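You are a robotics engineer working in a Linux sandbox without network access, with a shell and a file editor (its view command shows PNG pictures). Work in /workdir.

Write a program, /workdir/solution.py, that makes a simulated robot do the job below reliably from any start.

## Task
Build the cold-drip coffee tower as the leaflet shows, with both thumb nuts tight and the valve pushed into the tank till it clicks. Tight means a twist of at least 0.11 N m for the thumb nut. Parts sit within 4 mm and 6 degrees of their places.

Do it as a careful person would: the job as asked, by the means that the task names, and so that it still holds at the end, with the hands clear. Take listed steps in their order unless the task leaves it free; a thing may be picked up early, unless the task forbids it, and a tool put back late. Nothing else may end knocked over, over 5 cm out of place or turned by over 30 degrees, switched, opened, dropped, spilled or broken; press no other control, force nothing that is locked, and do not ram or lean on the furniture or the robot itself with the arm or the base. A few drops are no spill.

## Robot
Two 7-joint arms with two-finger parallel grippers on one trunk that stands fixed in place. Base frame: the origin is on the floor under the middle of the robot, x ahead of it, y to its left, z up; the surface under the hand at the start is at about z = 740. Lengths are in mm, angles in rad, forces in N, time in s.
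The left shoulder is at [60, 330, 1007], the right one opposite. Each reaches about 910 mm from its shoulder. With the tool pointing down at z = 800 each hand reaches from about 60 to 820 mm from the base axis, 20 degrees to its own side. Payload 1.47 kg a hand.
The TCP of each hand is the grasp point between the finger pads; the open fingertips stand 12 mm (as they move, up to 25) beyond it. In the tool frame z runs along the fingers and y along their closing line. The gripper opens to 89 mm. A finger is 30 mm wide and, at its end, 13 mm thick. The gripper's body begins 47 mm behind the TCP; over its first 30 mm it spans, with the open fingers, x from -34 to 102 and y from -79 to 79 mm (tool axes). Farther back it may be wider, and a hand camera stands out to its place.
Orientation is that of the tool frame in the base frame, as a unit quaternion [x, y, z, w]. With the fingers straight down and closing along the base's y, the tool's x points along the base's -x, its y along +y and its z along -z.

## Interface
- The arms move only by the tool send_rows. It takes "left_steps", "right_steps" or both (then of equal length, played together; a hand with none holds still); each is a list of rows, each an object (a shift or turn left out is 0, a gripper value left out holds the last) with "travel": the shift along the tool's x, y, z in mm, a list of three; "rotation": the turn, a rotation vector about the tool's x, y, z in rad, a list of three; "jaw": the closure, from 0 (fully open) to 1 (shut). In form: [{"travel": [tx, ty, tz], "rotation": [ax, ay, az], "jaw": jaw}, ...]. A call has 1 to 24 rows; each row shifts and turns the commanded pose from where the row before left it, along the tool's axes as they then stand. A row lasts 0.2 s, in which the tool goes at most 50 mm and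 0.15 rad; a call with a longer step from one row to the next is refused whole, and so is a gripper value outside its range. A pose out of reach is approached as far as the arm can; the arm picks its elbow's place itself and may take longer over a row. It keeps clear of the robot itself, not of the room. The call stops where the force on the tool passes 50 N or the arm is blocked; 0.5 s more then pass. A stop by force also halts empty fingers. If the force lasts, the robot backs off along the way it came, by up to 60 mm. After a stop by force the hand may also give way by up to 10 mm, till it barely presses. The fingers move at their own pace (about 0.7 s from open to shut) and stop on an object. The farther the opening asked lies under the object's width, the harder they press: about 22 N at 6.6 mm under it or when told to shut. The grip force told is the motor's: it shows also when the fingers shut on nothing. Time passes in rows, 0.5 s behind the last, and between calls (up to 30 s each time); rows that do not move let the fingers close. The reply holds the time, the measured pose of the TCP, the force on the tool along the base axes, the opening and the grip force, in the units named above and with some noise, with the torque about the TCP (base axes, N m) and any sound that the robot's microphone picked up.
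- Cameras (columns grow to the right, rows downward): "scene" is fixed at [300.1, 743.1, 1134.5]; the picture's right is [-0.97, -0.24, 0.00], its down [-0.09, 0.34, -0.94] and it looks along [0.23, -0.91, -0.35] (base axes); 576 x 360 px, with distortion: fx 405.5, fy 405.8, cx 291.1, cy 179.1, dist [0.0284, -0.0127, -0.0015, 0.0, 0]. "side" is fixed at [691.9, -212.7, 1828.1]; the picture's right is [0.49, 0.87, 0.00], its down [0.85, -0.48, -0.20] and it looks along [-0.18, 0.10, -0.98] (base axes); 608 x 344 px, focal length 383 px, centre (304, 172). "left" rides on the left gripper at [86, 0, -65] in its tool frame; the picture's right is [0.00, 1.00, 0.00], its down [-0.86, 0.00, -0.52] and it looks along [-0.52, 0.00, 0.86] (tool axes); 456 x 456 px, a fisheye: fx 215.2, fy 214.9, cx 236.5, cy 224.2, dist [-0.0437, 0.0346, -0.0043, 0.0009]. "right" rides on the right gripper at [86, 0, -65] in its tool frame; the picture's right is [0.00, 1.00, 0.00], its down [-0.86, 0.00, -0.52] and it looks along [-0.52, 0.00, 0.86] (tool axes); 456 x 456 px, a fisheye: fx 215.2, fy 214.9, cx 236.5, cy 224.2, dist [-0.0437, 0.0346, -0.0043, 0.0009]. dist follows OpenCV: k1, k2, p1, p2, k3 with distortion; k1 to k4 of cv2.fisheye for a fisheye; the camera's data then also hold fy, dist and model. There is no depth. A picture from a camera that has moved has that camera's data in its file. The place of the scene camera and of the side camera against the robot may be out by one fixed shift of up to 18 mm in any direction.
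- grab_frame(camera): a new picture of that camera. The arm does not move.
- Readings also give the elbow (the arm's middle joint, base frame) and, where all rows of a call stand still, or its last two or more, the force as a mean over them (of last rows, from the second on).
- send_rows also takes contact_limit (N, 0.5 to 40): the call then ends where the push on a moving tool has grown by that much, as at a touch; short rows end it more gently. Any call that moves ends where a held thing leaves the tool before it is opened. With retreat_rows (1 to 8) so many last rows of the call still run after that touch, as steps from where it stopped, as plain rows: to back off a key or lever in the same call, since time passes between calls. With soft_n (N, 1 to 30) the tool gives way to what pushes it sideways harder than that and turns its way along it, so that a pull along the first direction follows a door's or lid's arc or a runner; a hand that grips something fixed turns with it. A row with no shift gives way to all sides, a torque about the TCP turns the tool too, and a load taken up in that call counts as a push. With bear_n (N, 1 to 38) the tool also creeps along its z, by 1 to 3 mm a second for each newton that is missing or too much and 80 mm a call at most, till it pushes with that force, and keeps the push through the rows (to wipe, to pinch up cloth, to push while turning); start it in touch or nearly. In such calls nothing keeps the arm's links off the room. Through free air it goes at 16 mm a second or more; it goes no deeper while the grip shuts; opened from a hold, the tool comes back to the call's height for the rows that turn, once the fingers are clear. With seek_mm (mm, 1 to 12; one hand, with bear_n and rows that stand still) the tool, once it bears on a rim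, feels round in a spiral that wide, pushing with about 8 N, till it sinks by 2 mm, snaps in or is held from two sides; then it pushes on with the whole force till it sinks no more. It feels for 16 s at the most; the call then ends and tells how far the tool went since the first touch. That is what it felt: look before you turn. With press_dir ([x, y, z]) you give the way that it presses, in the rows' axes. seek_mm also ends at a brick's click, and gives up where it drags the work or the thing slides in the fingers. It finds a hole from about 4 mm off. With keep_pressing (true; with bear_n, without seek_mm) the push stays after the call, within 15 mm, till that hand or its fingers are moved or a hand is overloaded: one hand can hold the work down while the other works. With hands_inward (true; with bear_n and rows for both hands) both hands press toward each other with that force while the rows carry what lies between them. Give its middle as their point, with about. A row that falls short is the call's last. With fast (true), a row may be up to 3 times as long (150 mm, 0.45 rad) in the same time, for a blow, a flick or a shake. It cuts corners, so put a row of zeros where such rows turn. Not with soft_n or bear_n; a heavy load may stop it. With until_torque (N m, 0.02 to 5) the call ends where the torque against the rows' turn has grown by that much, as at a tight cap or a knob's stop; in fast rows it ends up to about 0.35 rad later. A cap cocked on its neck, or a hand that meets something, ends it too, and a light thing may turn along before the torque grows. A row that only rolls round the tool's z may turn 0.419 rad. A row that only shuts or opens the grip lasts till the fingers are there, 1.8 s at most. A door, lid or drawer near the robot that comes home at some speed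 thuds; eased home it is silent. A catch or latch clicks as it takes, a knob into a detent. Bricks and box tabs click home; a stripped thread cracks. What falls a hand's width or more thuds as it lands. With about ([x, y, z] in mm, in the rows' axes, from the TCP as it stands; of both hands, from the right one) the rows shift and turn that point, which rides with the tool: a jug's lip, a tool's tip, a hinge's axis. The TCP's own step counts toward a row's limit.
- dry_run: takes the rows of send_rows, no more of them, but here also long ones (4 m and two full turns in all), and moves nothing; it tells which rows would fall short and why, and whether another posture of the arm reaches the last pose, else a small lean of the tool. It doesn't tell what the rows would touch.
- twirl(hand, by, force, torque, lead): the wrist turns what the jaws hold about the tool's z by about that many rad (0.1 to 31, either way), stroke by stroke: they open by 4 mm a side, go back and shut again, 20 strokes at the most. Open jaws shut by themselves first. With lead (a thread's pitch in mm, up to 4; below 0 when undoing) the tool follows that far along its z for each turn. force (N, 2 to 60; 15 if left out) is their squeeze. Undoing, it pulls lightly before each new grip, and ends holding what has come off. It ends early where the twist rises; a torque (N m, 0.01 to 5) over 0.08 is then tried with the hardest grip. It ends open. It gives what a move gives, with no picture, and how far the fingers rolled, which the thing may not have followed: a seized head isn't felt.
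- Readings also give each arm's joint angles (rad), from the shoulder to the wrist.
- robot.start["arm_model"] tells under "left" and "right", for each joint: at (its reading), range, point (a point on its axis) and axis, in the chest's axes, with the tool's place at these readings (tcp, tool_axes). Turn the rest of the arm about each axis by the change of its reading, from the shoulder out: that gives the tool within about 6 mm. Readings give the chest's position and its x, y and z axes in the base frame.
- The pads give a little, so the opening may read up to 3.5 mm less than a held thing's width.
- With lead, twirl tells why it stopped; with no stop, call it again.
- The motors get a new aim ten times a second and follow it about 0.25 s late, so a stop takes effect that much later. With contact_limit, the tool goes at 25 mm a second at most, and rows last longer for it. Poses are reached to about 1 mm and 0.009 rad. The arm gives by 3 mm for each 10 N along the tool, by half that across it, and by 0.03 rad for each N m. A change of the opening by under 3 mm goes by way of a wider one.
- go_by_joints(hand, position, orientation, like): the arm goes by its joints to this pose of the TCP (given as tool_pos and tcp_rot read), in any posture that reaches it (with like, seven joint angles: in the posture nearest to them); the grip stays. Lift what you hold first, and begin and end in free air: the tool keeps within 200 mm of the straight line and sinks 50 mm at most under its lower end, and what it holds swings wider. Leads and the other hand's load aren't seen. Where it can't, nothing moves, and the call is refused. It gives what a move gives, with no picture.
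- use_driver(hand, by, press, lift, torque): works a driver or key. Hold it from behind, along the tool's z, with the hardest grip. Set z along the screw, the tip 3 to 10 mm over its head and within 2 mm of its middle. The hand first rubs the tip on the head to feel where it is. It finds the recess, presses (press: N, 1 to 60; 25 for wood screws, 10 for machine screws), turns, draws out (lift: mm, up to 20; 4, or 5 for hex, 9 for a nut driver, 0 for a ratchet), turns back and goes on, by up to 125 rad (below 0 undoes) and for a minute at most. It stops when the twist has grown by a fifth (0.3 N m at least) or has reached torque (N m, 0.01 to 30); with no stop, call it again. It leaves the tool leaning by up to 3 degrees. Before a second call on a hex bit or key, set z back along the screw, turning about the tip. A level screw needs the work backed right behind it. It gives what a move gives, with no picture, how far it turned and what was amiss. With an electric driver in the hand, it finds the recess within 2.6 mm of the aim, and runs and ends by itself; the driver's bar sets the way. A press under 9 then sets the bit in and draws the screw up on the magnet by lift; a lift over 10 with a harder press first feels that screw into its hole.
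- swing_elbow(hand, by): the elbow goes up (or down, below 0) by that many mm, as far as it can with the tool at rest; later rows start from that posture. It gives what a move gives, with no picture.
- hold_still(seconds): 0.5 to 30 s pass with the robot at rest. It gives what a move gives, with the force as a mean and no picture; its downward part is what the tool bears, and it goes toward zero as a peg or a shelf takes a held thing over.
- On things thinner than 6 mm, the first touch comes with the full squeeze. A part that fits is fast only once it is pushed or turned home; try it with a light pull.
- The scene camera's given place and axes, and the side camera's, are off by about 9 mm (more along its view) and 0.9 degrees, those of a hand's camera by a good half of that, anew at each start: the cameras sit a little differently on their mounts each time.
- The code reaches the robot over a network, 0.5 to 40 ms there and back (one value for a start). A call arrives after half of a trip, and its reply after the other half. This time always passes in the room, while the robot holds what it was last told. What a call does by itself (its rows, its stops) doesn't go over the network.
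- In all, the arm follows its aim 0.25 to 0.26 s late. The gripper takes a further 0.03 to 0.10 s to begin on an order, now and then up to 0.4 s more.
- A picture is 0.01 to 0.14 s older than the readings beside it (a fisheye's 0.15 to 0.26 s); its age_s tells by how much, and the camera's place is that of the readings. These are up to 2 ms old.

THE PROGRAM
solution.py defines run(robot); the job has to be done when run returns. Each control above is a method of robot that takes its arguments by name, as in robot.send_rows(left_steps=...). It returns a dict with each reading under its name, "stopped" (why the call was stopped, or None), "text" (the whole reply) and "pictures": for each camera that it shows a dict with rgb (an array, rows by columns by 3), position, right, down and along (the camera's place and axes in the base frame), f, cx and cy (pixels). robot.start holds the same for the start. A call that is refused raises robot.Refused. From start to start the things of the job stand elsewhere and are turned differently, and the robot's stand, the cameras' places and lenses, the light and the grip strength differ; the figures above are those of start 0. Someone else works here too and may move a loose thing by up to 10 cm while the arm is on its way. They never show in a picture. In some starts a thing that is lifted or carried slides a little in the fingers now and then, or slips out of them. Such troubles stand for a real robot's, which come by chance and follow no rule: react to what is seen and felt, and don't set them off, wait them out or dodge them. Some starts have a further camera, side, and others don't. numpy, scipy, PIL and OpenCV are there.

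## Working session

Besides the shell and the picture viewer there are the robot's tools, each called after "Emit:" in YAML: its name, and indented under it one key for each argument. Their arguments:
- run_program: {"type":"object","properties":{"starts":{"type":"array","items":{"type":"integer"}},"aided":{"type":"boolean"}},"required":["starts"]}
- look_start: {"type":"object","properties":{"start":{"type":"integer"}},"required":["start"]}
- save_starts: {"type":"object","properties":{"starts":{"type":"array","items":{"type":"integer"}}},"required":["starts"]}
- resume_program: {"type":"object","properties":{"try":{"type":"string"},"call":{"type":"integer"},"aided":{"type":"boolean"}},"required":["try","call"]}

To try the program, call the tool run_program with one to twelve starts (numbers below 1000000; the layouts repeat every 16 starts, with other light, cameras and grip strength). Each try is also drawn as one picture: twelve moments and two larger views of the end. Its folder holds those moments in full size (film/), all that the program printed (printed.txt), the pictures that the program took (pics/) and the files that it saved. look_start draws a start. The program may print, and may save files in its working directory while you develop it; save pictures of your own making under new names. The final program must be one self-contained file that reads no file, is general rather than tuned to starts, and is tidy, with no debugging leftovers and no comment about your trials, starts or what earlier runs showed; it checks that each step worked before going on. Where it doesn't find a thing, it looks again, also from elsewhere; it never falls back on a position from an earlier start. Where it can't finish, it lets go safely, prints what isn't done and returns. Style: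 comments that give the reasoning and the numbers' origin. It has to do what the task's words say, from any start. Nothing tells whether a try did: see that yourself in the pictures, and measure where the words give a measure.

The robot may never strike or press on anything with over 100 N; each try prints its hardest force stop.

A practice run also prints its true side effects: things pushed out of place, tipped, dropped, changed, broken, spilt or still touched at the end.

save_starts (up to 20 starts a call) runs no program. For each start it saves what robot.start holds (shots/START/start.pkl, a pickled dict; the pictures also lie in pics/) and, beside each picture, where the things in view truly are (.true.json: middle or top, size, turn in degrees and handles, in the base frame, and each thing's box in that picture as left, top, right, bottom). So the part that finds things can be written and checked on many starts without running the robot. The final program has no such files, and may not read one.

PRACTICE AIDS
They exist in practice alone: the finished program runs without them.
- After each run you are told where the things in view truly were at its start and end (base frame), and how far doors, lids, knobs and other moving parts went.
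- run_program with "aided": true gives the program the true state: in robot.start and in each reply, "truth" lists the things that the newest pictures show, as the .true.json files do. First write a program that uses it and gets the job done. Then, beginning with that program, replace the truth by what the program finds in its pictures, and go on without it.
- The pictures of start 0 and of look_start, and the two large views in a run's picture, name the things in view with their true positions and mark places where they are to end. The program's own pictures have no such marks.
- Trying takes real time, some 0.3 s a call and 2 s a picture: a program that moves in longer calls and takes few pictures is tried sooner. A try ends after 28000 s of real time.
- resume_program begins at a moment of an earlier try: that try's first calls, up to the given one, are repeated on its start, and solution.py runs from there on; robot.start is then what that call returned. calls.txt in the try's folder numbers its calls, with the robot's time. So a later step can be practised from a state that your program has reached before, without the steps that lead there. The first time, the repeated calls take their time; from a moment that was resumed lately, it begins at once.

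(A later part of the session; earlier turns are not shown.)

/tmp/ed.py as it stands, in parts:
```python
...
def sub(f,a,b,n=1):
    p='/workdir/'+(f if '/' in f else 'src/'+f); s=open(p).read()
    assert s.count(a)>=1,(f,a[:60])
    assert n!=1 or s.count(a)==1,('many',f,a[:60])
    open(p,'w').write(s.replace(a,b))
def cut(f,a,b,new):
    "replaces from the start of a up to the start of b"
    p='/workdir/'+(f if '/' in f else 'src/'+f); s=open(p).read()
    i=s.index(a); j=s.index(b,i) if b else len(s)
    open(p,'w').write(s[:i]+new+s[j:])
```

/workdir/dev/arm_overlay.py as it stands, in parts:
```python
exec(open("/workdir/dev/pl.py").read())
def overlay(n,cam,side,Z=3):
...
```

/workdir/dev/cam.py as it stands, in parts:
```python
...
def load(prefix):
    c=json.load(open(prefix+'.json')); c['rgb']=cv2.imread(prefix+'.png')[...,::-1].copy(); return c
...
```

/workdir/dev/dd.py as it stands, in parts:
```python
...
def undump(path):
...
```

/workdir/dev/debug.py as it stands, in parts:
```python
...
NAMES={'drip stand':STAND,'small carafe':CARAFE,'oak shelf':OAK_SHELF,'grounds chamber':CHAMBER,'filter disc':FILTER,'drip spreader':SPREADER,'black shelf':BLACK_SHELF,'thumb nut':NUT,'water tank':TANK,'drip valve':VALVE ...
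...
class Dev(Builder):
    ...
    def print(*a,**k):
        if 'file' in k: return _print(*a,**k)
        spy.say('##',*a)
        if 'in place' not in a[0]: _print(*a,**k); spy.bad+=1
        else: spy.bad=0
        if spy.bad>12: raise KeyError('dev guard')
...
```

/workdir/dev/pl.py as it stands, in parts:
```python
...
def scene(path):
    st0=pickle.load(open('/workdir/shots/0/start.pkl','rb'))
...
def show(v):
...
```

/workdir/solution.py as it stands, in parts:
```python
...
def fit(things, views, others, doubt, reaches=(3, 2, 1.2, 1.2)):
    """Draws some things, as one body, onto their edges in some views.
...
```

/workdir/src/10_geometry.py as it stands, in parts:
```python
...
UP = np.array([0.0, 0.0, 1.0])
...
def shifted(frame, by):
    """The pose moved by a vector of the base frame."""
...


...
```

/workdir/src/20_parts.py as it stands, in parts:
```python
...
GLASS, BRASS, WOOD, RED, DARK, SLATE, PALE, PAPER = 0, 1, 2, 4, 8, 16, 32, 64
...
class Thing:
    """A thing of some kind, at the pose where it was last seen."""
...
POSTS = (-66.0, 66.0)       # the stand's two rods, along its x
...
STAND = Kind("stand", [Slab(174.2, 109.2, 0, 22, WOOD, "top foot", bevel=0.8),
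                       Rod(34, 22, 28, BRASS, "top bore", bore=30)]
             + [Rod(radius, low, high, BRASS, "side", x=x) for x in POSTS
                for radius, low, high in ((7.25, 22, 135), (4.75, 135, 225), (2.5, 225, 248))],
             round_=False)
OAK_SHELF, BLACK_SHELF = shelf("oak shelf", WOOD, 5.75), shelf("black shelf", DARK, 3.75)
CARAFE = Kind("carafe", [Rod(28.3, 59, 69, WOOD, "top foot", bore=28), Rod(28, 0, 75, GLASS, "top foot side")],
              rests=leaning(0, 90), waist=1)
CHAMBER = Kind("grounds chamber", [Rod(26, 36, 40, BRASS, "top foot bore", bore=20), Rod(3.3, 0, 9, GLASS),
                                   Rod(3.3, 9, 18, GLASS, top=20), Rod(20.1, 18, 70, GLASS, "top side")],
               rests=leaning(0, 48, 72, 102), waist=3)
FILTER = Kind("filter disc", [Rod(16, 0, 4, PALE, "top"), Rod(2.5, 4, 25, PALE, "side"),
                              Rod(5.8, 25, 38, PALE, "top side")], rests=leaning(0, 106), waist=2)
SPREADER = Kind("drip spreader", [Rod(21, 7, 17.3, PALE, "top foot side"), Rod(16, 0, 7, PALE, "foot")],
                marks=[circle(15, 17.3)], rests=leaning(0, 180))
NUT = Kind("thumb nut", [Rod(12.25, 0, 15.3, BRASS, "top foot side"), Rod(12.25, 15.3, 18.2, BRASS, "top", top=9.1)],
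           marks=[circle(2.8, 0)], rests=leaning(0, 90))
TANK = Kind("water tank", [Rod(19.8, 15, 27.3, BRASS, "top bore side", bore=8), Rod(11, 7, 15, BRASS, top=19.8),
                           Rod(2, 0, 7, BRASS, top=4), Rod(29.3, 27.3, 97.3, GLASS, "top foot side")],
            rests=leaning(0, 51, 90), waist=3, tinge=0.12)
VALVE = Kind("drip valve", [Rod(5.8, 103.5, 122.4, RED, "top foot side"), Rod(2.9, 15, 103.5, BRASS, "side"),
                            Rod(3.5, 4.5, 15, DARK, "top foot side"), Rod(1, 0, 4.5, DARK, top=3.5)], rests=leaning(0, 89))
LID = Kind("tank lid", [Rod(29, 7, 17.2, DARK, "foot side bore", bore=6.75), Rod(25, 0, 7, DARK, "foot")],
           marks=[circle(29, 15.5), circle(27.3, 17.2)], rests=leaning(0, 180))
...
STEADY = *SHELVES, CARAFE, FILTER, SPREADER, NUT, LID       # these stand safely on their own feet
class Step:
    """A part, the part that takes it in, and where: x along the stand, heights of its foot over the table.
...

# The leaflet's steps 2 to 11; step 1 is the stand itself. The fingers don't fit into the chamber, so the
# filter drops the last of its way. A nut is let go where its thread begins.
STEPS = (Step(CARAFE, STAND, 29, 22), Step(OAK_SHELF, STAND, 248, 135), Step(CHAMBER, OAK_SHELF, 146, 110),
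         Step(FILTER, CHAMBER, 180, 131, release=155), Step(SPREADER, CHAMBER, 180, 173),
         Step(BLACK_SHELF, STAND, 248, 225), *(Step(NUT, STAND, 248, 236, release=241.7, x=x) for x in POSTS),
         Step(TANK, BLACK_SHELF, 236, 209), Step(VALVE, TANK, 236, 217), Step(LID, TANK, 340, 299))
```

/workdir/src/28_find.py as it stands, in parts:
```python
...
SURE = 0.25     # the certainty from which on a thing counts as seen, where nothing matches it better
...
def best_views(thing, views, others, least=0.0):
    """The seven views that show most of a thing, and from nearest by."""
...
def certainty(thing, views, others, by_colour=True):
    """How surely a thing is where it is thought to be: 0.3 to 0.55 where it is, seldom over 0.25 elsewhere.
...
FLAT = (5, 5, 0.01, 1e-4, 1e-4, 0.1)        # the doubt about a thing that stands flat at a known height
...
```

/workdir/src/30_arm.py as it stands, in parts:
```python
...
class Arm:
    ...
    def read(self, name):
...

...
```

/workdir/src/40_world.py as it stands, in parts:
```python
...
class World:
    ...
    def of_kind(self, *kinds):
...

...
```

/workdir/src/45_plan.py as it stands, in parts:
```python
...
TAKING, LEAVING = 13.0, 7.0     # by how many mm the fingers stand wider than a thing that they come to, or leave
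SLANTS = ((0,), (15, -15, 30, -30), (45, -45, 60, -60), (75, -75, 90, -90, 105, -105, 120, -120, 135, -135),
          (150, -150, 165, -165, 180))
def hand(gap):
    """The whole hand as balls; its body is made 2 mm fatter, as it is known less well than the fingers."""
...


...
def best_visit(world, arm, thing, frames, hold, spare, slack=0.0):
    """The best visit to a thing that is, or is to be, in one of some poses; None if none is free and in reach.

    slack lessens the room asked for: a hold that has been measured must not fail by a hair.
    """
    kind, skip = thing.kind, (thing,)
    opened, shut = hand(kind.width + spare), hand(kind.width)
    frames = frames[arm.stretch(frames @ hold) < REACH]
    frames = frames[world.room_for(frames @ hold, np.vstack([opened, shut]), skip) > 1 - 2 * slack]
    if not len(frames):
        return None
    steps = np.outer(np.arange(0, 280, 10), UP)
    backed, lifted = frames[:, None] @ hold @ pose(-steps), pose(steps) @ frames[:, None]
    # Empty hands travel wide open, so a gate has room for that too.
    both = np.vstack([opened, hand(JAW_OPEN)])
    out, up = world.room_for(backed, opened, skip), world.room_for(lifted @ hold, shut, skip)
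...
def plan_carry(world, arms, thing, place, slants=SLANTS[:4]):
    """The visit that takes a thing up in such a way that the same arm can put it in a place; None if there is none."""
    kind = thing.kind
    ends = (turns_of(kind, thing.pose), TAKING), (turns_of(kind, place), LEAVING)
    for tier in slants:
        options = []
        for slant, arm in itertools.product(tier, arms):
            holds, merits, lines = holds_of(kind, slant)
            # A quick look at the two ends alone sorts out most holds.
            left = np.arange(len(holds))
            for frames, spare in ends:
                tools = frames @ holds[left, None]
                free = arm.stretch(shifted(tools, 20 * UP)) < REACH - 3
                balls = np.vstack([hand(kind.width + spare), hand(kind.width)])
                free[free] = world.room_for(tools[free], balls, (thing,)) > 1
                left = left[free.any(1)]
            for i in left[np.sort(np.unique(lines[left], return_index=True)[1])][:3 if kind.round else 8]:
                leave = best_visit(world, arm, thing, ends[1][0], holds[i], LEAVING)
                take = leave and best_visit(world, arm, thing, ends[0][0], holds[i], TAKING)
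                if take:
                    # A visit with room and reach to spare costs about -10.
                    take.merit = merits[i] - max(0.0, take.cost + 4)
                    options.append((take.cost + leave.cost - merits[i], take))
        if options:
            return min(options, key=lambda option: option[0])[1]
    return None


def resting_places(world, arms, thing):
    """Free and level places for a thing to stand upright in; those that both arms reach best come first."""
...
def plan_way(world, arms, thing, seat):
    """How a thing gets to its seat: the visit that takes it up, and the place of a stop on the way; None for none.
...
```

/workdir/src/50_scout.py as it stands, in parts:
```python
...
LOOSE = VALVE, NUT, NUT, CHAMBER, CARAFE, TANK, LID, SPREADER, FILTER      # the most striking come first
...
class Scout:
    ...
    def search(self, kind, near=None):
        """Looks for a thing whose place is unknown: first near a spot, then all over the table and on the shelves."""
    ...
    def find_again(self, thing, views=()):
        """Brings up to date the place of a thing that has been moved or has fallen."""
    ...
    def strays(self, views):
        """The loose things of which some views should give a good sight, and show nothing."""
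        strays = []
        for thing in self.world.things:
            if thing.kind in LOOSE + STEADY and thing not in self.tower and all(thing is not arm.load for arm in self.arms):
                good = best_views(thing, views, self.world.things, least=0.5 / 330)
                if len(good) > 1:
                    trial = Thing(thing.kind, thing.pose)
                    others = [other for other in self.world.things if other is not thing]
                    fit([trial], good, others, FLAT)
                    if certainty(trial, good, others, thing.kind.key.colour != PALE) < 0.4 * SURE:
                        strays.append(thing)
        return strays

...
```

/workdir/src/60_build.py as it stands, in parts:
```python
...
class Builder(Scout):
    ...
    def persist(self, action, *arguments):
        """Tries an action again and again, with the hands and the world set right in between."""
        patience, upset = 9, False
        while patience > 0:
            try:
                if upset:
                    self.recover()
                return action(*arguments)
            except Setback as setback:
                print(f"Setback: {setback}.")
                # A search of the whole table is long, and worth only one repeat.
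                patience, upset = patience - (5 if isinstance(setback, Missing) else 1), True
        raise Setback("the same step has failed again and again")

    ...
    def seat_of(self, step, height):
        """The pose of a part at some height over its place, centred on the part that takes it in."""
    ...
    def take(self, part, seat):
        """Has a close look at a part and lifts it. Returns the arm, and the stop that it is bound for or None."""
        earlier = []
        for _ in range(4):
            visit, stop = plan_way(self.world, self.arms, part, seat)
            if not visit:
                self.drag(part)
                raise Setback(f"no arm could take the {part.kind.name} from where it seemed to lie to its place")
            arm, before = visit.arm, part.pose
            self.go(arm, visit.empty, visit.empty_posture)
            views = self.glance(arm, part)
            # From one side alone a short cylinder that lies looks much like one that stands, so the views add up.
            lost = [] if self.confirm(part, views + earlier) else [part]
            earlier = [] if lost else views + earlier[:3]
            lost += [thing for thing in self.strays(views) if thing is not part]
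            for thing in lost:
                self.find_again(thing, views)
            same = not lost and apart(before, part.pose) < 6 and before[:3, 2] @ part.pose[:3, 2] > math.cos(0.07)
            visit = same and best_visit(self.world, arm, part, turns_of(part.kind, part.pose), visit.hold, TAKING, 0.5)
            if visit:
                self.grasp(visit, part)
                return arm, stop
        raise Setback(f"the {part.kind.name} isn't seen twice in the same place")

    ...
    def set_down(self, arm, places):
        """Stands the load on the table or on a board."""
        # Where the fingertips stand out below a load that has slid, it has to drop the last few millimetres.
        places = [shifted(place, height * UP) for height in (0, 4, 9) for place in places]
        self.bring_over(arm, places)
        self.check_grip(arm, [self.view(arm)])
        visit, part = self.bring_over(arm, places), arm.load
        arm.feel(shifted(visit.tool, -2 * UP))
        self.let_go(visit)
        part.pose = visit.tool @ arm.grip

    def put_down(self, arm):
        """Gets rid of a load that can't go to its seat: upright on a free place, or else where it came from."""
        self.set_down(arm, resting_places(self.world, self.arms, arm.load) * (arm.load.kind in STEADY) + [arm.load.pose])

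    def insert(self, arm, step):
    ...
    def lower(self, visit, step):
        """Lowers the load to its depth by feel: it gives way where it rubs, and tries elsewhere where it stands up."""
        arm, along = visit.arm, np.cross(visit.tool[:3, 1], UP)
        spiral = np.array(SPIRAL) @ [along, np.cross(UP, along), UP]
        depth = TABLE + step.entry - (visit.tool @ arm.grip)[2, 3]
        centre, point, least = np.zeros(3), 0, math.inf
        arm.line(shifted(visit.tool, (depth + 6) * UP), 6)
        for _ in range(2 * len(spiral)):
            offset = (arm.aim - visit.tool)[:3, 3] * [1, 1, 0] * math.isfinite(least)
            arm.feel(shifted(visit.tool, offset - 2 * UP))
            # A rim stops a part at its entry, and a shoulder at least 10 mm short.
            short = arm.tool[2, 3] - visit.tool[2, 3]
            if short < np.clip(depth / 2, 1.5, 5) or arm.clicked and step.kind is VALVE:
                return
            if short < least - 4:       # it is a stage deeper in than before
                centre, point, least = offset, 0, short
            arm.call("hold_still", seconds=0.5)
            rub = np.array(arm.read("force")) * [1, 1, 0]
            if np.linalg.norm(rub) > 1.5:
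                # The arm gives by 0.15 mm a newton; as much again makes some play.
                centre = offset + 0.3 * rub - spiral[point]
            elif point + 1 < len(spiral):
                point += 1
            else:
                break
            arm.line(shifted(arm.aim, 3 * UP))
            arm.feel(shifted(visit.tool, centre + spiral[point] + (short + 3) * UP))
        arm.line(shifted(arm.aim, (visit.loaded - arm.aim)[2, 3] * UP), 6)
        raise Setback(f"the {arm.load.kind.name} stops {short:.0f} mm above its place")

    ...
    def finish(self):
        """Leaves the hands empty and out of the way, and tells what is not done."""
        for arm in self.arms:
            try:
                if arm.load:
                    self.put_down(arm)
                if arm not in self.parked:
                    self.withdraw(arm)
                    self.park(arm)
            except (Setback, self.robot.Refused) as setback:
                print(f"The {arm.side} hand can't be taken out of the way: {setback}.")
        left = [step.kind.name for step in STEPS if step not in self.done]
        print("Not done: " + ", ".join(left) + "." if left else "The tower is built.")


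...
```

```bash
cd /workdir; grep -B8 -A14 '^619 953   let go' runs/030_start72/log.txt | cut -c1-330; echo; grep -B7 -A3 '^687 1450   let go' runs/030_start65/log.txt | cut -c1-330;  echo; grep -B7 -A3 '^710 1088   let go' runs/030_start72/log.txt | cut -c1-330; cat dev/dd.py; ls runs/030_start70/*.pkl runs/030_start69/*.pkl | grep -e confirm -e again | head -40
```

```text
419 744   seat c 0.51 err [-0.  -0.3  0.8] tilt 0/0 z 173.1 cpu 125
419 744 ## The drip spreader is in place.
419 744 == black shelf
429 762   confirm True 3 [(0.43, 0), (0.45, 0), (0.43, 0)] err [0.6 0.4 0.5] tilt 0/0 yaw -0.1
429 762   grasp left slant -0 roll 0 hold [-0.   0.  15.7] cost -10.3 [-0.   0.8  0.3  1.4 -0.3  1.  -1.9]
434 771   held gap 57.7
444 786   grip change [0. 0. 0.] [0. 0. 0.] c 0.37 err [-1.3  0.  -0.3] tilt 0/0 yaw 0.5 | prior err [-1.3  0.  -0.3] tilt 0/0 yaw 0.5
444 786   tower True 3  c 0.41 err [0.7 0.5 0. ] tilt 0/0 yaw 0.7 | host err [0.7 0.5 0. ] tilt 0/0 yaw 0.7
619 953   let go: off plan [ 1.  -0.6  4.9] pokes [250.6, 253.8, 238.6, 241.8, 231.5, 234.9, 231.4, 235.4, 231.6, 235.1, 231.5, 234.8, 231.3, 234.3, 231.4, 234.6, 231.4, 233.4, 231.4, 234.3, 231.2, 234.0, 231.1, 233.6, 231.2, 234.2, 230.9, 233.1, 230.9, 234.7, 230.9, 235.0, 230.9, 233.0, 231.0, 233.6, 230.8, 233.9, 230.8, 234.6,
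630 966   tower True 3  c 0.36 err [0.9 0.2 0. ] tilt 0/0 yaw -0.1 | host err [0.9 0.2 0. ] tilt 0/0 yaw -0.1
630 966   seat c 0.41 err [0.4 0.2 0.7] tilt 0/0 yaw -0.1 z 225.2 cpu 143
630 966 ## The black shelf is in place.
630 966 == thumb nut
640 1000   confirm True 3 [(0.44, 0), (0.44, 0), (0.45, 0), (0.24, 180)] err [-0.1 -0.8  0.1] tilt 0/0
640 1000   grasp right slant -0 roll 0 hold [-0.   0.  26.4] cost -9.6 [ 0.8  0.8  0.1  1.4 -0.1  1.   0.6]
645 1009   held gap 24.7
655 1024   grip change [0. 0. 0.] [0. 0. 0.] c 0.22 err [-0.7 -0.6  4.7] tilt 0/0 | prior err [-0.7 -0.6  4.7] tilt 0/0
655 1024   tower True 3  c 0.38 err [ 0.6 -1.2  0. ] tilt 0/0 yaw -0.1 | host err [ 0.6 -1.2  0. ] tilt 0/0 yaw -0.1
659 1040   felt grip [-3.   0.   4.1] [252.1]
710 1088   let go: off plan [-2.3 -1.5 -0.2] pokes [247.8, 250.3, 247.9, 250.9, 246.9, 250.0, 247.6, 251.0, 245.7, 249.4, 247.8, 251.0, 247.6, 251.1, 247.5, 250.3, 246.6, 248.4, 245.2, 247.8, 247.2, 250.0, 247.2, 250.3, 241.5]
721 1100   tower True 3  c 0.50 err [ 0.3 -0.4  0. ] tilt 0/0 yaw 0.4 | host err [ 0.3 -0.4  0. ] tilt 0/0 yaw 0.4
721 1100   seat c 0.45 err [ 0.5 -1.   0.8] tilt 1/0 z 242.7 cpu 158
721 1100 == tighten

603 1345 == drip valve
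613 1365   confirm True 3 [(0.19, 0), (0.17, 2), (0.39, 0)] err [-0.6 -2.9 -0.8] tilt 0/4
613 1365   grasp right slant 15 roll 0 hold [  6.4   0.  127.1] cost -10.5 [ 0.2  0.7 -0.7  1.4  0.7  1.3 -1.1]
618 1374   held gap 11.8
628 1390   grip change [-2.2 -0.2 -1.8] [ 0.1 -3.4  0. ] c 0.48 err [-5.1 -1.6  0.8] tilt 13/10 | prior err [-2.8 -0.9 -0.5] tilt 11/10
628 1390   tower True 3  c 0.40 err [-0.3  0.9  0. ] tilt 0/0 yaw 0.0 | host err [0.4 0.4 0.7] tilt 0/0
687 1450     send_rows heard: snap
687 1450   let go: off plan [-2.5 -3.1  1.8] pokes [238.5, 241.6, 238.9, 242.2, 238.1, 241.6, 239.1, 242.7, 237.0, 240.0, 238.3, 240.4, 238.1, 240.7, 237.8, 241.2, 237.3, 240.5, 238.2, 241.1, 238.2, 240.9, 236.7, 239.2, 236.4, 239.6, 238.5, 241.7, 218.9]
698 1463   tower True 3  c 0.44 err [0.2 0.8 0. ] tilt 0/0 yaw 0.1 | host err [-0.3 -0.3  0.7] tilt 0/0
698 1463   seat c 0.43 err [-0.5 -0.1 -1.8] tilt 0/0 z 216.0 cpu 177
698 1463 ## The drip valve is in place.

630 966 == thumb nut
640 1000   confirm True 3 [(0.44, 0), (0.44, 0), (0.45, 0), (0.24, 180)] err [-0.1 -0.8  0.1] tilt 0/0
640 1000   grasp right slant -0 roll 0 hold [-0.   0.  26.4] cost -9.6 [ 0.8  0.8  0.1  1.4 -0.1  1.   0.6]
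645 1009   held gap 24.7
655 1024   grip change [0. 0. 0.] [0. 0. 0.] c 0.22 err [-0.7 -0.6  4.7] tilt 0/0 | prior err [-0.7 -0.6  4.7] tilt 0/0
655 1024   tower True 3  c 0.38 err [ 0.6 -1.2  0. ] tilt 0/0 yaw -0.1 | host err [ 0.6 -1.2  0. ] tilt 0/0 yaw -0.1
659 1040   felt grip [-3.   0.   4.1] [252.1]
710 1088   let go: off plan [-2.3 -1.5 -0.2] pokes [247.8, 250.3, 247.9, 250.9, 246.9, 250.0, 247.6, 251.0, 245.7, 249.4, 247.8, 251.0, 247.6, 251.1, 247.5, 250.3, 246.6, 248.4, 245.2, 247.8, 247.2, 250.0, 247.2, 250.3, 241.5]
721 1100   tower True 3  c 0.50 err [ 0.3 -0.4  0. ] tilt 0/0 yaw 0.4 | host err [ 0.3 -0.4  0. ] tilt 0/0 yaw 0.4
721 1100   seat c 0.45 err [ 0.5 -1.   0.8] tilt 1/0 z 242.7 cpu 158
721 1100 == tighten
"loads dumps of the dev build"
exec(open('/workdir/dev/t14.py').read().split("if __name__")[0])
def undump(path):
    d=pickle.load(open(path if path[0]=='/' else '/workdir/runs/'+path,'rb')); cams={}; views=[]
    for r in d['views']:
        p=dict(r['pic']); p['rgb']=cv2.imdecode(p['rgb'],1)
        cam=cams.setdefault(r['side'],Camera(p))
        if r['white'] is not None: cam.mount,cam.white=r['mount'],r['white']
        v=View(cam,p,r['tool'],r['gap']); v.truth=r['truth']; v.side=r['side']; v.load=r['load'] and Thing(NAMES[r['load'][0]],r['load'][1]); views.append(v)
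    for v in views: v.develop(v.load)
    things=[Thing(NAMES[n],p) for n,p in d['things'] if n]
    return d,views,things
def sheet(name,rows):
    save(name,np.vstack([np.hstack(r) for r in rows]))
runs/030_start69/d005_confirm.pkl
runs/030_start69/d009_confirm.pkl
runs/030_start69/d013_confirm.pkl
runs/030_start69/d014_again.pkl
runs/030_start69/d015_confirm.pkl
runs/030_start69/d016_again.pkl
runs/030_start69/d017_confirm.pkl
runs/030_start69/d018_again.pkl
runs/030_start69/d019_confirm.pkl
runs/030_start69/d023_confirm.pkl
runs/030_start69/d027_confirm.pkl
runs/030_start69/d031_confirm.pkl
runs/030_start69/d035_confirm.pkl
runs/030_start69/d040_confirm.pkl
runs/030_start69/d045_confirm.pkl
runs/030_start69/d049_confirm.pkl
runs/030_start69/d053_confirm.pkl
runs/030_start70/d003_confirm.pkl
runs/030_start70/d007_confirm.pkl
runs/030_start70/d011_confirm.pkl
runs/030_start70/d012_again.pkl
runs/030_start70/d013_confirm.pkl
runs/030_start70/d014_again.pkl
runs/030_start70/d015_confirm.pkl
runs/030_start70/d016_again.pkl
runs/030_start70/d017_confirm.pkl
runs/030_start70/d018_again.pkl
runs/030_start70/d020_confirm.pkl
runs/030_start70/d024_confirm.pkl
runs/030_start70/d028_confirm.pkl
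runs/030_start70/d032_confirm.pkl
runs/030_start70/d036_confirm.pkl
runs/030_start70/d041_confirm.pkl
runs/030_start70/d046_confirm.pkl
runs/030_start70/d050_confirm.pkl
runs/030_start70/d054_confirm.pkl
```

```bash
cd /workdir; export OMP_NUM_THREADS=1 OPENBLAS_NUM_THREADS=1; head -20 dev/t14.py; cat > /tmp/s1.py <<'E'
exec(open('/workdir/dev/dd.py').read())
import glob
for f in sorted(glob.glob('/workdir/runs/030_start*/d*_confirm.pkl')+glob.glob('/workdir/runs/026_start*/d*_confirm.pkl')):
    d,views,things=undump(f); views=views[:3]
    tower=[things[i] for i in d['tower'] if i<len(things)]
    for thing in things:
        if thing.kind in LOOSE+STEADY and thing not in tower:
            good=best_views(thing,views,things,least=0.5/330)
            if len(good)>1:
                trial=Thing(thing.kind,thing.pose); others=[o for o in things if o is not thing]
                fit([trial],good,others,FLAT)
                a,b=certainty(trial,good,others,thing.kind.key.colour!=PALE),certainty(trial,good,others,False)
                c=[t for v in views for t in v.truth if NAMES.get(t['name']) is thing.kind]
                e=min([np.linalg.norm(thing.middle-t['centre']) for t in c],default=-1)
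                if a<0.14 or e>8: print(f[14:],thing.kind.name,'col %.2f plain %.2f err %.0f n %d'%(a,b,e,len(good)),flush=True)
E
timeout 550 python /tmp/s1.py
```

```text
exec(open('/workdir/dev/data.py').read())
def err(th,T):
    c=[x for x in T if x.kind is th.kind]; 
    if not c: return 999,0,None
    if th.kind.round:
        # truth gives the middle of the bounding box
        p=carry(th.pose,th.kind.skin); m=th.middle
        t=min(c,key=lambda x:np.linalg.norm(m-x.t['centre'])); return np.linalg.norm(m-t.t['centre']),lean_of(th.pose)-t.t['tilt'],t
    t=c[0]; d=np.degrees(heading_of(th.pose)-heading_of(t.pose)); per=360 if th.kind in(GLASS_BOARD,LEAFLET) else 180
    return apart(th.pose,t.pose),(d+per/2)%per-per/2,t
def draw(v,things,target,half=60,size=240):
    c=v.pose[:3,3]; a=unit(target-c); r=unit(np.cross(a,UP+[1e-3,0,0])); d=np.cross(a,r); D=np.linalg.norm(target-c)
    g=(np.arange(size)-size/2+.5)*2*half/size
    uv=v.pixels(target+g[None,:,None]*r+g[:,None,None]*d).astype(np.float32); im=cv2.remap(np.clip(v.rgb/v.camera.white*200,0,255).astype(np.uint8),uv,None,cv2.INTER_CUBIC)
    for th in things:
        e=carry(inverse(th.pose),c[None]); o,sh=th.kind.outline(e[None]); ok=sh[0]&~th.kind.hides(o[0,:,:3],e)
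        for p in carry(th.pose,o[0,ok,:3])-c:
            p=p*D/(p@a); cv2.circle(im,(int((p@r/half+1)*size/2),int((p@d/half+1)*size/2)),1,(0,255,0),-1)
    return im
if __name__=='__main__':
026_start20/d035_confirm.pkl thumb nut col 0.00 plain 0.06 err 100 n 3
026_start29/d034_confirm.pkl thumb nut col 0.00 plain 0.08 err 55 n 3
026_start37/d005_confirm.pkl carafe col 0.00 plain 0.00 err 49 n 3
026_start40/d032_confirm.pkl thumb nut col 0.00 plain 0.11 err 74 n 3
026_start44/d032_confirm.pkl thumb nut col 0.00 plain 0.12 err 67 n 3
026_start45/d029_confirm.pkl thumb nut col 0.00 plain 0.03 err 61 n 3
026_start52/d018_confirm.pkl drip valve col 0.09 plain 0.09 err 1 n 2
030_start64/d038_confirm.pkl water tank col 0.00 plain 0.14 err 33 n 3
030_start65/d008_confirm.pkl carafe col 0.13 plain 0.28 err 4 n 3
030_start69/d013_confirm.pkl water tank col 0.06 plain 0.35 err 1 n 2
030_start69/d015_confirm.pkl water tank col 0.00 plain 0.40 err 1 n 2
030_start69/d017_confirm.pkl water tank col 0.08 plain 0.40 err 1 n 2
030_start70/d011_confirm.pkl water tank col 0.07 plain 0.38 err 1 n 2
030_start70/d013_confirm.pkl water tank col 0.00 plain 0.37 err 1 n 3
030_start70/d015_confirm.pkl water tank col 0.00 plain 0.38 err 1 n 3
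030_start70/d017_confirm.pkl water tank col 0.00 plain 0.37 err 1 n 3
030_start72/d003_confirm.pkl carafe col 0.00 plain 0.12 err 65 n 3
030_start79/d011_confirm.pkl water tank col 0.00 plain 0.17 err 35 n 3
```

```bash
cd /workdir; cat > /tmp/e.py <<'E'
exec(open('/workdir/dev/ed.py').read())
sub('50_scout.py','''                    if certainty(trial, good, others, thing.kind.key.colour != PALE) < 0.4 * SURE:
                        strays.append(thing)''','''                    # A holder may hide a thing's colour, so its edges alone must fail to match as well.
                    if (certainty(trial, good, others, thing.kind.key.colour != PALE) < 0.4 * SURE
                            and certainty(trial, good, others, by_colour=False) < SURE):
                        strays.append(thing)''')
sub('60_build.py','''        earlier = []
        for _ in range(4):''','''        earlier, sought = [], [part]
        for _ in range(4):''')
sub('60_build.py','''            lost += [thing for thing in self.strays(views) if thing is not part]
            for thing in lost:
                self.find_again(thing, views)
''','''            lost += [thing for thing in self.strays(views) if thing not in sought]
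            for thing in lost:
                self.find_again(thing, views)
                sought.append(thing)
''')
sub('60_build.py','''it has to drop the last few millimetres.
        places = [shifted(place, height * UP) for height in (0, 4, 9) for place in places]''','''it has to drop the last of its way.
        places = [shifted(place, height * UP) for height in range(0, 30, 4) for place in places]''')
sub('60_build.py','np.clip(depth / 2, 1.5, 5)','np.clip(depth / 2, 1.5, 7)')
sub('45_plan.py','''    opened, shut = hand(kind.width + spare), hand(kind.width)
''','''    opened, shut = hand(kind.width + spare), hand(kind.width - GIVE)
''')
sub('45_plan.py','''balls = np.vstack([hand(kind.width + spare), hand(kind.width)])''','''balls = np.vstack([hand(kind.width + spare), hand(kind.width - GIVE)])''')
sub('45_plan.py','''SLANTS = ((0,)''','''GIVE = 2.5                      # by how many mm the fingertips come closer than the width of what they squeeze
SLANTS = ((0,)''')
sub('20_parts.py','''# The leaflet's steps 2 to 11; step 1 is the stand itself. The fingers don't fit into the chamber, so the
# filter drops the last of its way. A nut is let go where its thread begins.''','''# The leaflet's steps 2 to 11; step 1 is the stand itself. The chamber's rim is in the way of the fingers, so the
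# filter and the spreader drop the last of their way. A nut is let go where its thread begins.''')
sub('20_parts.py','Step(SPREADER, CHAMBER, 180, 173),','Step(SPREADER, CHAMBER, 180, 173, release=176.5),')
E
cat dev/ed.py; python /tmp/e.py; cat dev/pl.py
```

```text
import re
def sub(f,a,b,n=1):
    p='/workdir/'+(f if '/' in f else 'src/'+f); s=open(p).read()
    assert s.count(a)>=1,(f,a[:60])
    assert n!=1 or s.count(a)==1,('many',f,a[:60])
    open(p,'w').write(s.replace(a,b))
def cut(f,a,b,new):
    "replaces from the start of a up to the start of b"
    p='/workdir/'+(f if '/' in f else 'src/'+f); s=open(p).read()
    i=s.index(a); j=s.index(b,i) if b else len(s)
    open(p,'w').write(s[:i]+new+s[j:])
"offline planning helpers"
exec(open("/workdir/dev/g6.py").read().rsplit("if __name__",1)[0])
def scene(path):
    st0=pickle.load(open('/workdir/shots/0/start.pkl','rb'))
    class R: start=st0; Refused=ValueError
    b=Builder(R); st=pickle.load(open('/workdir/runs/'+path,'rb'))
    b.world.things=[Thing(NAMES[n],p) for n,p in st['things']]; b.tower=[b.world.things[i] for i in st['tower']]; b.done=list(STEPS[:st['done']]); b.world.front=st['front']
    return b
def show(v):
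    if not v: return 'none'
    h=v.hold; return '%s slant %.0f roll %.0f hold %s cost %.1f merit %.1f stretch %.0f q %s'%(v.arm.side,math.degrees(math.atan2(-h[0,2],-h[2,2])),math.degrees(math.asin(h[1,2])),h[:3,3],v.cost,v.merit,v.arm.stretch(v.tool),v.loaded_posture)
```

```bash
cd /workdir; export OMP_NUM_THREADS=1 OPENBLAS_NUM_THREADS=1; cat > /tmp/p1.py <<'E'
exec(open('/workdir/dev/pl.py').read())
import glob,time,os,sys
for run in sys.argv[1:]:
    log=open('/workdir/runs/%s/log.txt'%run).read()
    for m in re.finditer(r'^(\d+) \d+ == (?!reach|tighten)(.*)$',log,re.M):
        b=scene('%s/state%s.pkl'%(run,m[1])); step=STEPS[len(b.done)]
        part=[t for t in b.world.of_kind(step.kind) if t not in b.tower][0]
        t=time.time(); v,stop=plan_way(b.world,b.arms,part,b.seat_of(step,step.release))
        was=re.search(r'grasp (.*) cost',log[m.end():])[1]
        new='none' if not v else show(v).split(' cost')[0]
        if re.sub(r'-0\b|\s','',was).split('hold')[1][-6:]!=re.sub(r'-0\b|\s','',new).split('hold')[-1][-6:]: print(run,step.kind.name,'| was',was,'| now',new,stop is not None,'%.0fs'%(time.time()-t),flush=True)
E
(timeout 500 python /tmp/p1.py 030_start64 030_start65 030_start67 030_start68 030_start69 030_start70 > /tmp/a.txt 2>&1 &) ; timeout 500 python /tmp/p1.py 030_start71 030_start72 030_start74 030_start76 030_start77 030_start79; sleep 20; cat /tmp/a.txt
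```

```text
030_start71 oak shelf | was left slant -0 roll -11 hold [-8.   2.1 16.5] | now left slant -0 roll -11 hold [-8.    2.12 16.51] False 6s
030_start71 grounds chamber | was right slant -0 roll 0 hold [-0.   0.  65.9] | now right slant -0 roll 0 hold [-0.    0.   65.86] False 1s
030_start71 filter disc | was right slant -0 roll 0 hold [-0.   0.  52.4] | now right slant -0 roll 0 hold [-0.    0.   52.41] False 20s
030_start71 drip spreader | was right slant -0 roll 0 hold [-0.   0.  25.2] | now right slant -0 roll 0 hold [-0.    0.   28.16] False 1s
030_start71 black shelf | was left slant -0 roll 11 hold [ 8.  -2.1 16.5] | now left slant -0 roll -11 hold [-8.    2.12 16.51] False 8s
030_start71 drip valve | was right slant -15 roll 0 hold [ -6.4   0.  127.1] | now right slant -15 roll 0 hold [ -6.45   0.   127.06] False 4s
030_start71 tank lid | was right slant 15 roll 0 hold [ 5.5  0.  29. ] | now right slant -15 roll 0 hold [-5.49  0.   30.99] False 18s
030_start72 oak shelf | was left slant -0 roll 0 hold [-16.    0.   15.7] | now left slant -0 roll 0 hold [-16.     0.    15.72] False 2s
030_start72 grounds chamber | was right slant -0 roll 0 hold [-0.   0.  65.9] | now right slant -0 roll 0 hold [-0.    0.   65.86] False 1s
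030_start72 grounds chamber | was right slant 30 roll 0 hold [11.9  0.  68.7] | now right slant 30 roll 0 hold [11.93  0.   68.66] False 6s
030_start72 grounds chamber | was right slant 30 roll 0 hold [11.9  0.  68.7] | now right slant 30 roll 0 hold [11.93  0.   68.66] False 5s
030_start72 filter disc | was right slant -0 roll 0 hold [-0.   0.  52.4] | now right slant -0 roll 0 hold [-0.    0.   52.41] False 15s
030_start72 drip spreader | was right slant -0 roll 0 hold [-0.   0.  25.2] | now right slant -0 roll 0 hold [-0.    0.   28.16] False 1s
030_start72 black shelf | was left slant -0 roll 0 hold [-0.   0.  15.7] | now left slant -0 roll 0 hold [-0.    0.   15.72] False 1s
030_start72 drip valve | was right slant 15 roll 0 hold [  6.4   0.  127.1] | now right slant -15 roll 0 hold [ -1.45   0.   122.06] False 4s
030_start72 tank lid | was left slant 15 roll 0 hold [ 5.5  0.  29. ] | now left slant 15 roll 0 hold [ 5.49  0.   29.99] False 15s
030_start72 tank lid | was left slant 15 roll 0 hold [ 5.5  0.  29. ] | now left slant 15 roll 0 hold [ 5.49  0.   29.99] False 14s
030_start74 oak shelf | was left slant -0 roll 0 hold [-16.    0.   15.7] | now left slant -0 roll 0 hold [-16.     0.    15.72] False 3s
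030_start74 grounds chamber | was right slant -30 roll 0 hold [-6.9  0.  68.7] | now right slant -30 roll 0 hold [-6.93  0.   68.66] False 4s
030_start74 filter disc | was right slant -0 roll 0 hold [-0.   0.  52.4] | now right slant -0 roll 0 hold [-0.    0.   52.41] False 14s
030_start74 drip spreader | was right slant -0 roll 0 hold [-0.   0.  25.2] | now right slant -0 roll 0 hold [-0.    0.   28.16] False 1s
030_start76 oak shelf | was left slant -0 roll 0 hold [-16.    0.   15.7] | now left slant -0 roll 0 hold [-16.     0.    15.72] False 3s
030_start76 grounds chamber | was right slant 75 roll 0 hold [14.   0.  62.2] | now right slant 75 roll 0 hold [14.04  0.   62.17] False 3s
030_start76 filter disc | was right slant -0 roll 0 hold [-0.   0.  51.4] | now right slant -0 roll 0 hold [-0.    0.   51.41] False 1s
030_start76 drip spreader | was right slant -0 roll 0 hold [-0.   0.  25.2] | now right slant -0 roll 0 hold [-0.    0.   28.16] False 1s
030_start76 black shelf | was left slant -0 roll 0 hold [-0.   0.  15.7] | now left slant -0 roll 0 hold [-0.    0.   15.72] False 2s
030_start76 drip valve | was right slant -0 roll 0 hold [ -0.    0.  122.9] | now right slant -0 roll 0 hold [ -0.     0.   122.91] False 1s
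030_start76 tank lid | was right slant -0 roll 0 hold [-0.   0.  28.7] | now right slant -0 roll 0 hold [-0.    0.   30.72] False 12s
030_start77 oak shelf | was right slant -0 roll 0 hold [-16.    0.   15.7] | now right slant -0 roll 0 hold [-16.     0.    15.72] False 1s
030_start77 grounds chamber | was right slant -0 roll 0 hold [-0.   0.  65.9] | now right slant -0 roll 0 hold [-0.    0.   65.86] False 1s
030_start77 filter disc | was right slant -0 roll 0 hold [-0.   0.  51.4] | now right slant -0 roll 0 hold [-0.    0.   51.41] False 1s
030_start77 drip spreader | was right slant -0 roll 0 hold [-0.   0.  25.2] | now right slant -0 roll 0 hold [-0.    0.   27.16] False 1s
030_start77 drip spreader | was right slant -0 roll 0 hold [-0.   0.  25.2] | now right slant -0 roll 0 hold [-0.    0.   27.16] False 1s
030_start77 black shelf | was left slant -0 roll 0 hold [64.   0.  15.7] | now left slant -0 roll -11 hold [-0.    2.12 16.51] True 8s
030_start77 thumb nut | was left slant 60 roll 0 hold [16.6  0.  20. ] | now right slant -60 roll 0 hold [-16.56   0.    19.95] False 30s
030_start77 water tank | was right slant 15 roll 0 hold [ 5.5  0.  79.7] | now right slant -30 roll 0 hold [-1.55  0.   77.57] False 3s
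030_start77 drip valve | was right slant -0 roll 0 hold [  5.    0.  124.9] | now right slant -0 roll 0 hold [  5.     0.   124.91] False 1s
030_start77 tank lid | was right slant -0 roll 0 hold [-0.   0.  28.7] | now right slant -0 roll 0 hold [-0.    0.   29.72] False 1s
030_start79 oak shelf | was right slant -0 roll 0 hold [-16.    0.   15.7] | now right slant -0 roll 0 hold [-16.     0.    15.72] False 1s
030_start79 grounds chamber | was right slant -0 roll 0 hold [-0.   0.  65.9] | now right slant -0 roll 0 hold [-0.    0.   65.86] False 1s
030_start79 filter disc | was right slant -0 roll 0 hold [-0.   0.  51.4] | now right slant -0 roll 0 hold [-0.    0.   51.41] False 1s
030_start79 drip spreader | was right slant -0 roll 0 hold [-0.   0.  25.2] | now right slant -0 roll 0 hold [-0.    0.   27.16] False 1s
030_start79 black shelf | was left slant -0 roll 0 hold [-0.   0.  15.7] | now left slant -0 roll 0 hold [-0.    0.   15.72] True 5s
030_start79 water tank | was right slant 60 roll 0 hold [ 9.3  0.  85.8] | now right slant -60 roll 0 hold [-9.27  0.   85.85] False 2s
030_start79 drip valve | was right slant -0 roll 0 hold [ -0.    0.  122.9] | now right slant -0 roll 0 hold [ -0.     0.   122.91] False 1s
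030_start79 tank lid | was right slant -0 roll 0 hold [-0.   0.  28.7] | now right slant -0 roll 0 hold [-0.    0.   29.72] False 1s
030_start64 oak shelf | was right slant -0 roll 0 hold [-16.    0.   15.7] | now right slant -0 roll 0 hold [-16.     0.    15.72] False 3s
030_start64 grounds chamber | was right slant -0 roll 0 hold [-0.   0.  65.9] | now right slant -0 roll 0 hold [-0.    0.   65.86] False 2s
030_start64 filter disc | was right slant -0 roll 0 hold [-0.   0.  52.4] | now right slant -0 roll 0 hold [-0.    0.   52.41] False 14s
030_start64 drip spreader | was right slant -0 roll 0 hold [-0.   0.  25.2] | now right slant -0 roll 0 hold [-0.    0.   28.16] False 1s
030_start64 black shelf | was left slant -0 roll 0 hold [ 8.   0.  16.7] | now left slant -0 roll 0 hold [ 8.    0.   16.72] False 2s
030_start64 thumb nut | was left slant -60 roll 0 hold [-16.6   0.   21. ] | now left slant -60 roll 0 hold [-16.56   0.    20.95] False 28s
030_start64 water tank | was right slant -45 roll 0 hold [-5.9  0.  82.2] | now right slant -0 roll 0 hold [-0.   0.  80.4] False 1s
030_start64 drip valve | was right slant -0 roll 0 hold [ -0.    0.  122.9] | now right slant -0 roll 0 hold [ -0.     0.   122.91] False 1s
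030_start64 tank lid | was right slant 15 roll 0 hold [ 5.5  0.  29. ] | now right slant 15 roll 0 hold [ 5.49  0.   29.99] False 16s
030_start65 oak shelf | was left slant 15 roll 0 hold [-38.5   0.   16. ] | now left slant 15 roll 0 hold [-38.51   0.    15.99] False 5s
030_start65 grounds chamber | was right slant -0 roll 0 hold [ 5.   0.  65.9] | now right slant -0 roll 0 hold [ 5.    0.   65.86] False 1s
030_start65 filter disc | was right slant -0 roll 0 hold [-0.   0.  52.4] | now right slant -0 roll 0 hold [-0.    0.   52.41] False 27s
030_start65 drip spreader | was right slant -0 roll 0 hold [-0.   0.  25.2] | now right slant -0 roll 0 hold [-0.    0.   28.16] False 1s
030_start65 black shelf | was left slant -0 roll 0 hold [64.   0.  15.7] | now left slant -0 roll 0 hold [64.    0.   15.72] False 6s
030_start65 water tank | was left slant 30 roll 0 hold [ 1.5  0.  77.6] | now left slant -30 roll 0 hold [-1.55  0.   77.57] False 7s
030_start65 drip valve | was right slant 15 roll 0 hold [  6.4   0.  127.1] | now right slant 15 roll 0 hold [  6.45   0.   127.06] False 4s
030_start65 tank lid | was left slant 15 roll 0 hold [ 5.5  0.  29. ] | now left slant -0 roll 0 hold [-0.    0.   23.72] True 6s
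030_start67 oak shelf | was right slant -0 roll 0 hold [-16.    0.   15.7] | now left slant -0 roll 0 hold [-16.     0.    15.72] False 4s
030_start67 grounds chamber | was right slant -0 roll 0 hold [-0.   0.  65.9] | now left slant -0 roll 0 hold [-0.    0.   65.86] False 3s
030_start67 filter disc | was right slant -0 roll 0 hold [-0.   0.  52.4] | now right slant -0 roll 0 hold [-0.    0.   52.41] False 15s
030_start67 drip spreader | was right slant -0 roll 0 hold [-0.   0.  25.2] | now right slant -0 roll 0 hold [-0.    0.   28.16] False 2s
030_start67 black shelf | was left slant -0 roll 0 hold [-0.   0.  15.7] | now left slant -0 roll 0 hold [-0.    0.   15.72] False 2s
030_start67 thumb nut | was left slant -60 roll 0 hold [-16.6   0.   21. ] | now left slant -60 roll 0 hold [-16.56   0.    20.95] False 20s
030_start67 drip valve | was right slant -0 roll 0 hold [ -0.    0.  122.9] | now right slant -0 roll 0 hold [ -0.     0.   122.91] False 1s
030_start67 tank lid | was right slant -0 roll 0 hold [-0.   0.  28.7] | now right slant -0 roll 0 hold [-0.    0.   29.72] False 2s
030_start68 oak shelf | was left slant -0 roll 0 hold [-16.    0.   15.7] | now left slant -0 roll 0 hold [-16.     0.    15.72] False 1s
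030_start68 grounds chamber | was right slant -0 roll 0 hold [-0.   0.  65.9] | now right slant -0 roll 0 hold [-0.    0.   65.86] False 1s
030_start68 filter disc | was right slant -0 roll 0 hold [-0.   0.  52.4] | now right slant -0 roll 0 hold [-0.    0.   52.41] False 12s
030_start68 drip spreader | was right slant -0 roll 0 hold [-0.   0.  25.2] | now right slant -0 roll 0 hold [-0.    0.   28.16] False 1s
030_start68 black shelf | was left slant -0 roll 0 hold [ 8.   0.  16.7] | now left slant -0 roll 0 hold [ 8.    0.   16.72] False 1s
030_start68 drip valve | was right slant -15 roll 0 hold [ -6.4   0.  127.1] | now right slant -15 roll 0 hold [ -6.45   0.   127.06] False 3s
030_start68 tank lid | was left slant 15 roll 0 hold [ 5.5  0.  29. ] | now left slant 15 roll 0 hold [ 5.49  0.   29.99] False 24s
030_start69 oak shelf | was left slant -0 roll 0 hold [-16.    0.   15.7] | now left slant -0 roll 0 hold [-16.     0.    15.72] False 1s
030_start69 grounds chamber | was right slant -0 roll 0 hold [-0.   0.  65.9] | now right slant -0 roll 0 hold [-0.    0.   65.86] False 2s
030_start69 filter disc | was right slant -0 roll 0 hold [-0.   0.  52.4] | now right slant -0 roll 0 hold [-0.    0.   52.41] False 10s
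030_start69 drip spreader | was right slant -0 roll 0 hold [-0.   0.  25.2] | now right slant -0 roll 0 hold [-0.    0.   28.16] False 1s
030_start69 black shelf | was left slant -0 roll 0 hold [-0.   0.  15.7] | now left slant -0 roll 0 hold [-0.    0.   15.72] False 1s
030_start69 drip valve | was right slant -30 roll 0 hold [ -7.5   0.  125.6] | now right slant -30 roll 0 hold [ -7.45   0.   125.57] False 3s
030_start69 tank lid | was left slant -0 roll 0 hold [-0.   0.  29.7] | now left slant -0 roll 0 hold [-0.    0.   30.72] False 19s
030_start70 oak shelf | was right slant -0 roll 0 hold [-16.    0.   15.7] | now right slant -0 roll 0 hold [-16.     0.    15.72] False 1s
030_start70 grounds chamber | was right slant -0 roll 0 hold [-0.   0.  65.9] | now right slant -0 roll 0 hold [-0.    0.   65.86] False 1s
030_start70 grounds chamber | was right slant -0 roll 0 hold [-0.   0.  65.9] | now right slant -0 roll 0 hold [-0.    0.   65.86] False 1s
030_start70 filter disc | was right slant -0 roll 0 hold [-0.   0.  51.4] | now right slant -0 roll 0 hold [-0.    0.   51.41] False 1s
030_start70 drip spreader | was right slant -0 roll 0 hold [-0.   0.  25.2] | now right slant -0 roll 0 hold [-0.    0.   27.16] False 1s
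030_start70 black shelf | was right slant -0 roll 0 hold [26.   0.  15.7] | now right slant -0 roll 0 hold [26.    0.   15.72] False 1s
```

```bash
cd /workdir; export OMP_NUM_THREADS=1 OPENBLAS_NUM_THREADS=1; cat > /tmp/e.py <<'E'
exec(open('/workdir/dev/ed.py').read())
cut('20_parts.py',"# The leaflet's steps 2 to 11",None,'''# The leaflet's steps 2 to 11; step 1 is the stand itself. A nut is let go where its thread begins. The filter, the
# spreader and the lid drop the last of their way, since a rim is in the way of the fingertips.
STEPS = (Step(CARAFE, STAND, 29, 22), Step(OAK_SHELF, STAND, 248, 135), Step(CHAMBER, OAK_SHELF, 146, 110),
         Step(FILTER, CHAMBER, 180, 131, release=155), Step(SPREADER, CHAMBER, 180, 173, release=176.5),
         Step(BLACK_SHELF, STAND, 248, 225), *(Step(NUT, STAND, 248, 236, release=241.7, x=x) for x in POSTS),
         Step(TANK, BLACK_SHELF, 236, 209), Step(VALVE, TANK, 236, 217), Step(LID, TANK, 340, 299, release=302.5))
''')
E
python /tmp/e.py; sed -i 's/if re.sub(r.-0.*split(.hold.)\[-1\]\[-6:\]: print/if step.kind is LID: print/; s/        t=time.time(); v,stop/        if step.kind is not LID: continue\n        t=time.time(); v,stop/' /tmp/p1.py
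(timeout 500 python /tmp/p1.py 030_start64 030_start65 030_start67 030_start68 030_start69 030_start70 > /tmp/a.txt 2>&1 &) ; timeout 500 python /tmp/p1.py 030_start71 030_start72 030_start76 030_start77 030_start79; sleep 10; cat /tmp/a.txt
```

```text
030_start71 tank lid | was right slant 15 roll 0 hold [ 5.5  0.  29. ] | now right slant -15 roll 0 hold [-5.49  0.   26.99] False 8s
030_start72 tank lid | was left slant 15 roll 0 hold [ 5.5  0.  29. ] | now left slant 15 roll 0 hold [ 5.49  0.   26.99] False 8s
030_start72 tank lid | was left slant 15 roll 0 hold [ 5.5  0.  29. ] | now left slant 15 roll 0 hold [ 5.49  0.   26.99] False 5s
030_start76 tank lid | was right slant -0 roll 0 hold [-0.   0.  28.7] | now right slant -0 roll 0 hold [-0.    0.   26.72] False 3s
030_start77 tank lid | was right slant -0 roll 0 hold [-0.   0.  28.7] | now right slant -0 roll 0 hold [-0.    0.   26.72] False 1s
030_start79 tank lid | was right slant -0 roll 0 hold [-0.   0.  28.7] | now right slant -0 roll 0 hold [-0.    0.   25.72] False 1s
030_start64 tank lid | was right slant 15 roll 0 hold [ 5.5  0.  29. ] | now right slant 15 roll 0 hold [ 5.49  0.   26.99] False 11s
030_start65 tank lid | was left slant 15 roll 0 hold [ 5.5  0.  29. ] | now left slant -0 roll 0 hold [-0.    0.   23.72] True 14s
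030_start67 tank lid | was right slant -0 roll 0 hold [-0.   0.  28.7] | now right slant -0 roll 0 hold [-0.    0.   26.72] False 2s
030_start68 tank lid | was left slant 15 roll 0 hold [ 5.5  0.  29. ] | now left slant 15 roll 0 hold [ 5.49  0.   26.99] False 3s
030_start69 tank lid | was left slant -0 roll 0 hold [-0.   0.  29.7] | now left slant -0 roll 0 hold [-0.    0.   27.72] False 1s
030_start70 tank lid | was right slant -0 roll 0 hold [-0.   0.  27.7] | now right slant -0 roll 0 hold [-0.    0.   25.72] False 1s
030_start70 thumb nut | was right slant 75 roll 0 hold [19.1  0.  15.9] | now right slant 75 roll 0 hold [19.05  0.   15.94] False 40s
030_start70 drip valve | was right slant -0 roll 0 hold [ -0.    0.  122.9] | now right slant -0 roll 0 hold [ -0.     0.   122.91] False 1s
030_start70 tank lid | was right slant -0 roll 0 hold [-0.   0.  27.7] | now right slant -0 roll 0 hold [-0.    0.   28.72] False 1s
```

```bash
cd /workdir; cat > /tmp/e.py <<'E'
exec(open('/workdir/dev/ed.py').read())
sub('60_build.py','''        """Gets rid of a load that can't go to its seat: upright on a free place, or else where it came from."""
        self.set_down(arm, resting_places(self.world, self.arms, arm.load) * (arm.load.kind in STEADY) + [arm.load.pose])
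''','''        """Gets rid of a load that can't go to its seat; one that would topple goes back where it came from."""
        free, origin = resting_places(self.world, self.arms, arm.load), [arm.load.pose]
        self.set_down(arm, free + origin if arm.load.kind in STEADY else origin + free)
''')
sub('60_build.py','''            except Setback as setback:
                print(f"Setback: {setback}.")
                # A search''','''            except (Setback, self.robot.Refused) as setback:
                print(f"Setback: {setback}.")
                # A search''')
E
python /tmp/e.py; awk 'length>120 {print FILENAME":"FNR": "length": "$0}' src/*.py; python -m pyflakes --version 2>&1 | head -1; python -m flake8 --version 2>&1 | head -1
```

```text
src/20_parts.py:114: 124:         self.spots = np.vstack([solid.spots for solid in solids[:None if round_ else 1] if solid.colour == self.key.colour])
src/20_parts.py:177: 125:     return Kind(name, [Slab(168, 58, 0, 11, colour, "top foot")], rests=((0, 20), (0, 8), (0, 0)), marks=holes, round_=False)
src/20_parts.py:205: 123:                             Rod(3.5, 4.5, 15, DARK, "top foot side"), Rod(1, 0, 4.5, DARK, top=3.5)], rests=leaning(0, 89))
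src/27_fit.py:61: 123:         step = robust_step(np.vstack(rates), np.hstack(misses), stiffness, np.r_[-moved, np.zeros(3 * count)], 0.4 * reach)
src/28_find.py:246: 127:     hints = round_hints(kind, views, [other for other in others if other is not shelf], (*low[:2], *high[:2]), high[2] - TABLE)
src/30_arm.py:36: 123:              ((-16, 16), (half + 1, half + 24), (tip - 58, tip - 36)), ((-20, 20), (half - 8, half + 32), (-75, tip - 52))]
src/40_world.py:33: 127:                 i, j = np.nonzero(((lows[:, sets] < greatest[:, sets, None]) & (highs[:, sets] > least[:, sets, None])).all(0))
src/40_world.py:53: 124:         return np.minimum(self.room_for(tools, balls, skip), self.clearance(*arm.link_balls(points, axes), skip, most=30.0))
src/45_plan.py:164: 122:         places = np.vstack([places, risers[world.room_for(shifted(risers, 5 * UP), kind.balls(np.eye(4)), (thing,)) > 4]])
src/45_plan.py:166: 131:     costs = (np.maximum(np.max([arm.stretch(tools) for arm in arms], 0), 540) - 2 * world.room_for(tools, hand(JAW_OPEN), (thing,))
src/50_scout.py:100: 128:         for heading, tilt, back in (30, 15, 200), (90, -15, 110), (150, 0, 140), (210, -15, 100), (270, 15, 190), (330, 0, 170):
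src/50_scout.py:216: 124:         seen = len(views) > 2 and find(thing.kind, views, self.world.things, around(thing.middle, 130), CLEAR, self.mirages)
src/50_scout.py:224: 124:             if thing.kind in LOOSE + STEADY and thing not in self.tower and all(thing is not arm.load for arm in self.arms):
src/60_build.py:183: 122:             visit = best_visit(self.world, arm, arm.load, turns_of(arm.load.kind, place), inverse(arm.grip), LEAVING, 1.5)
python3.13: No module named pyflakes
python3.13: No module named flake8
```

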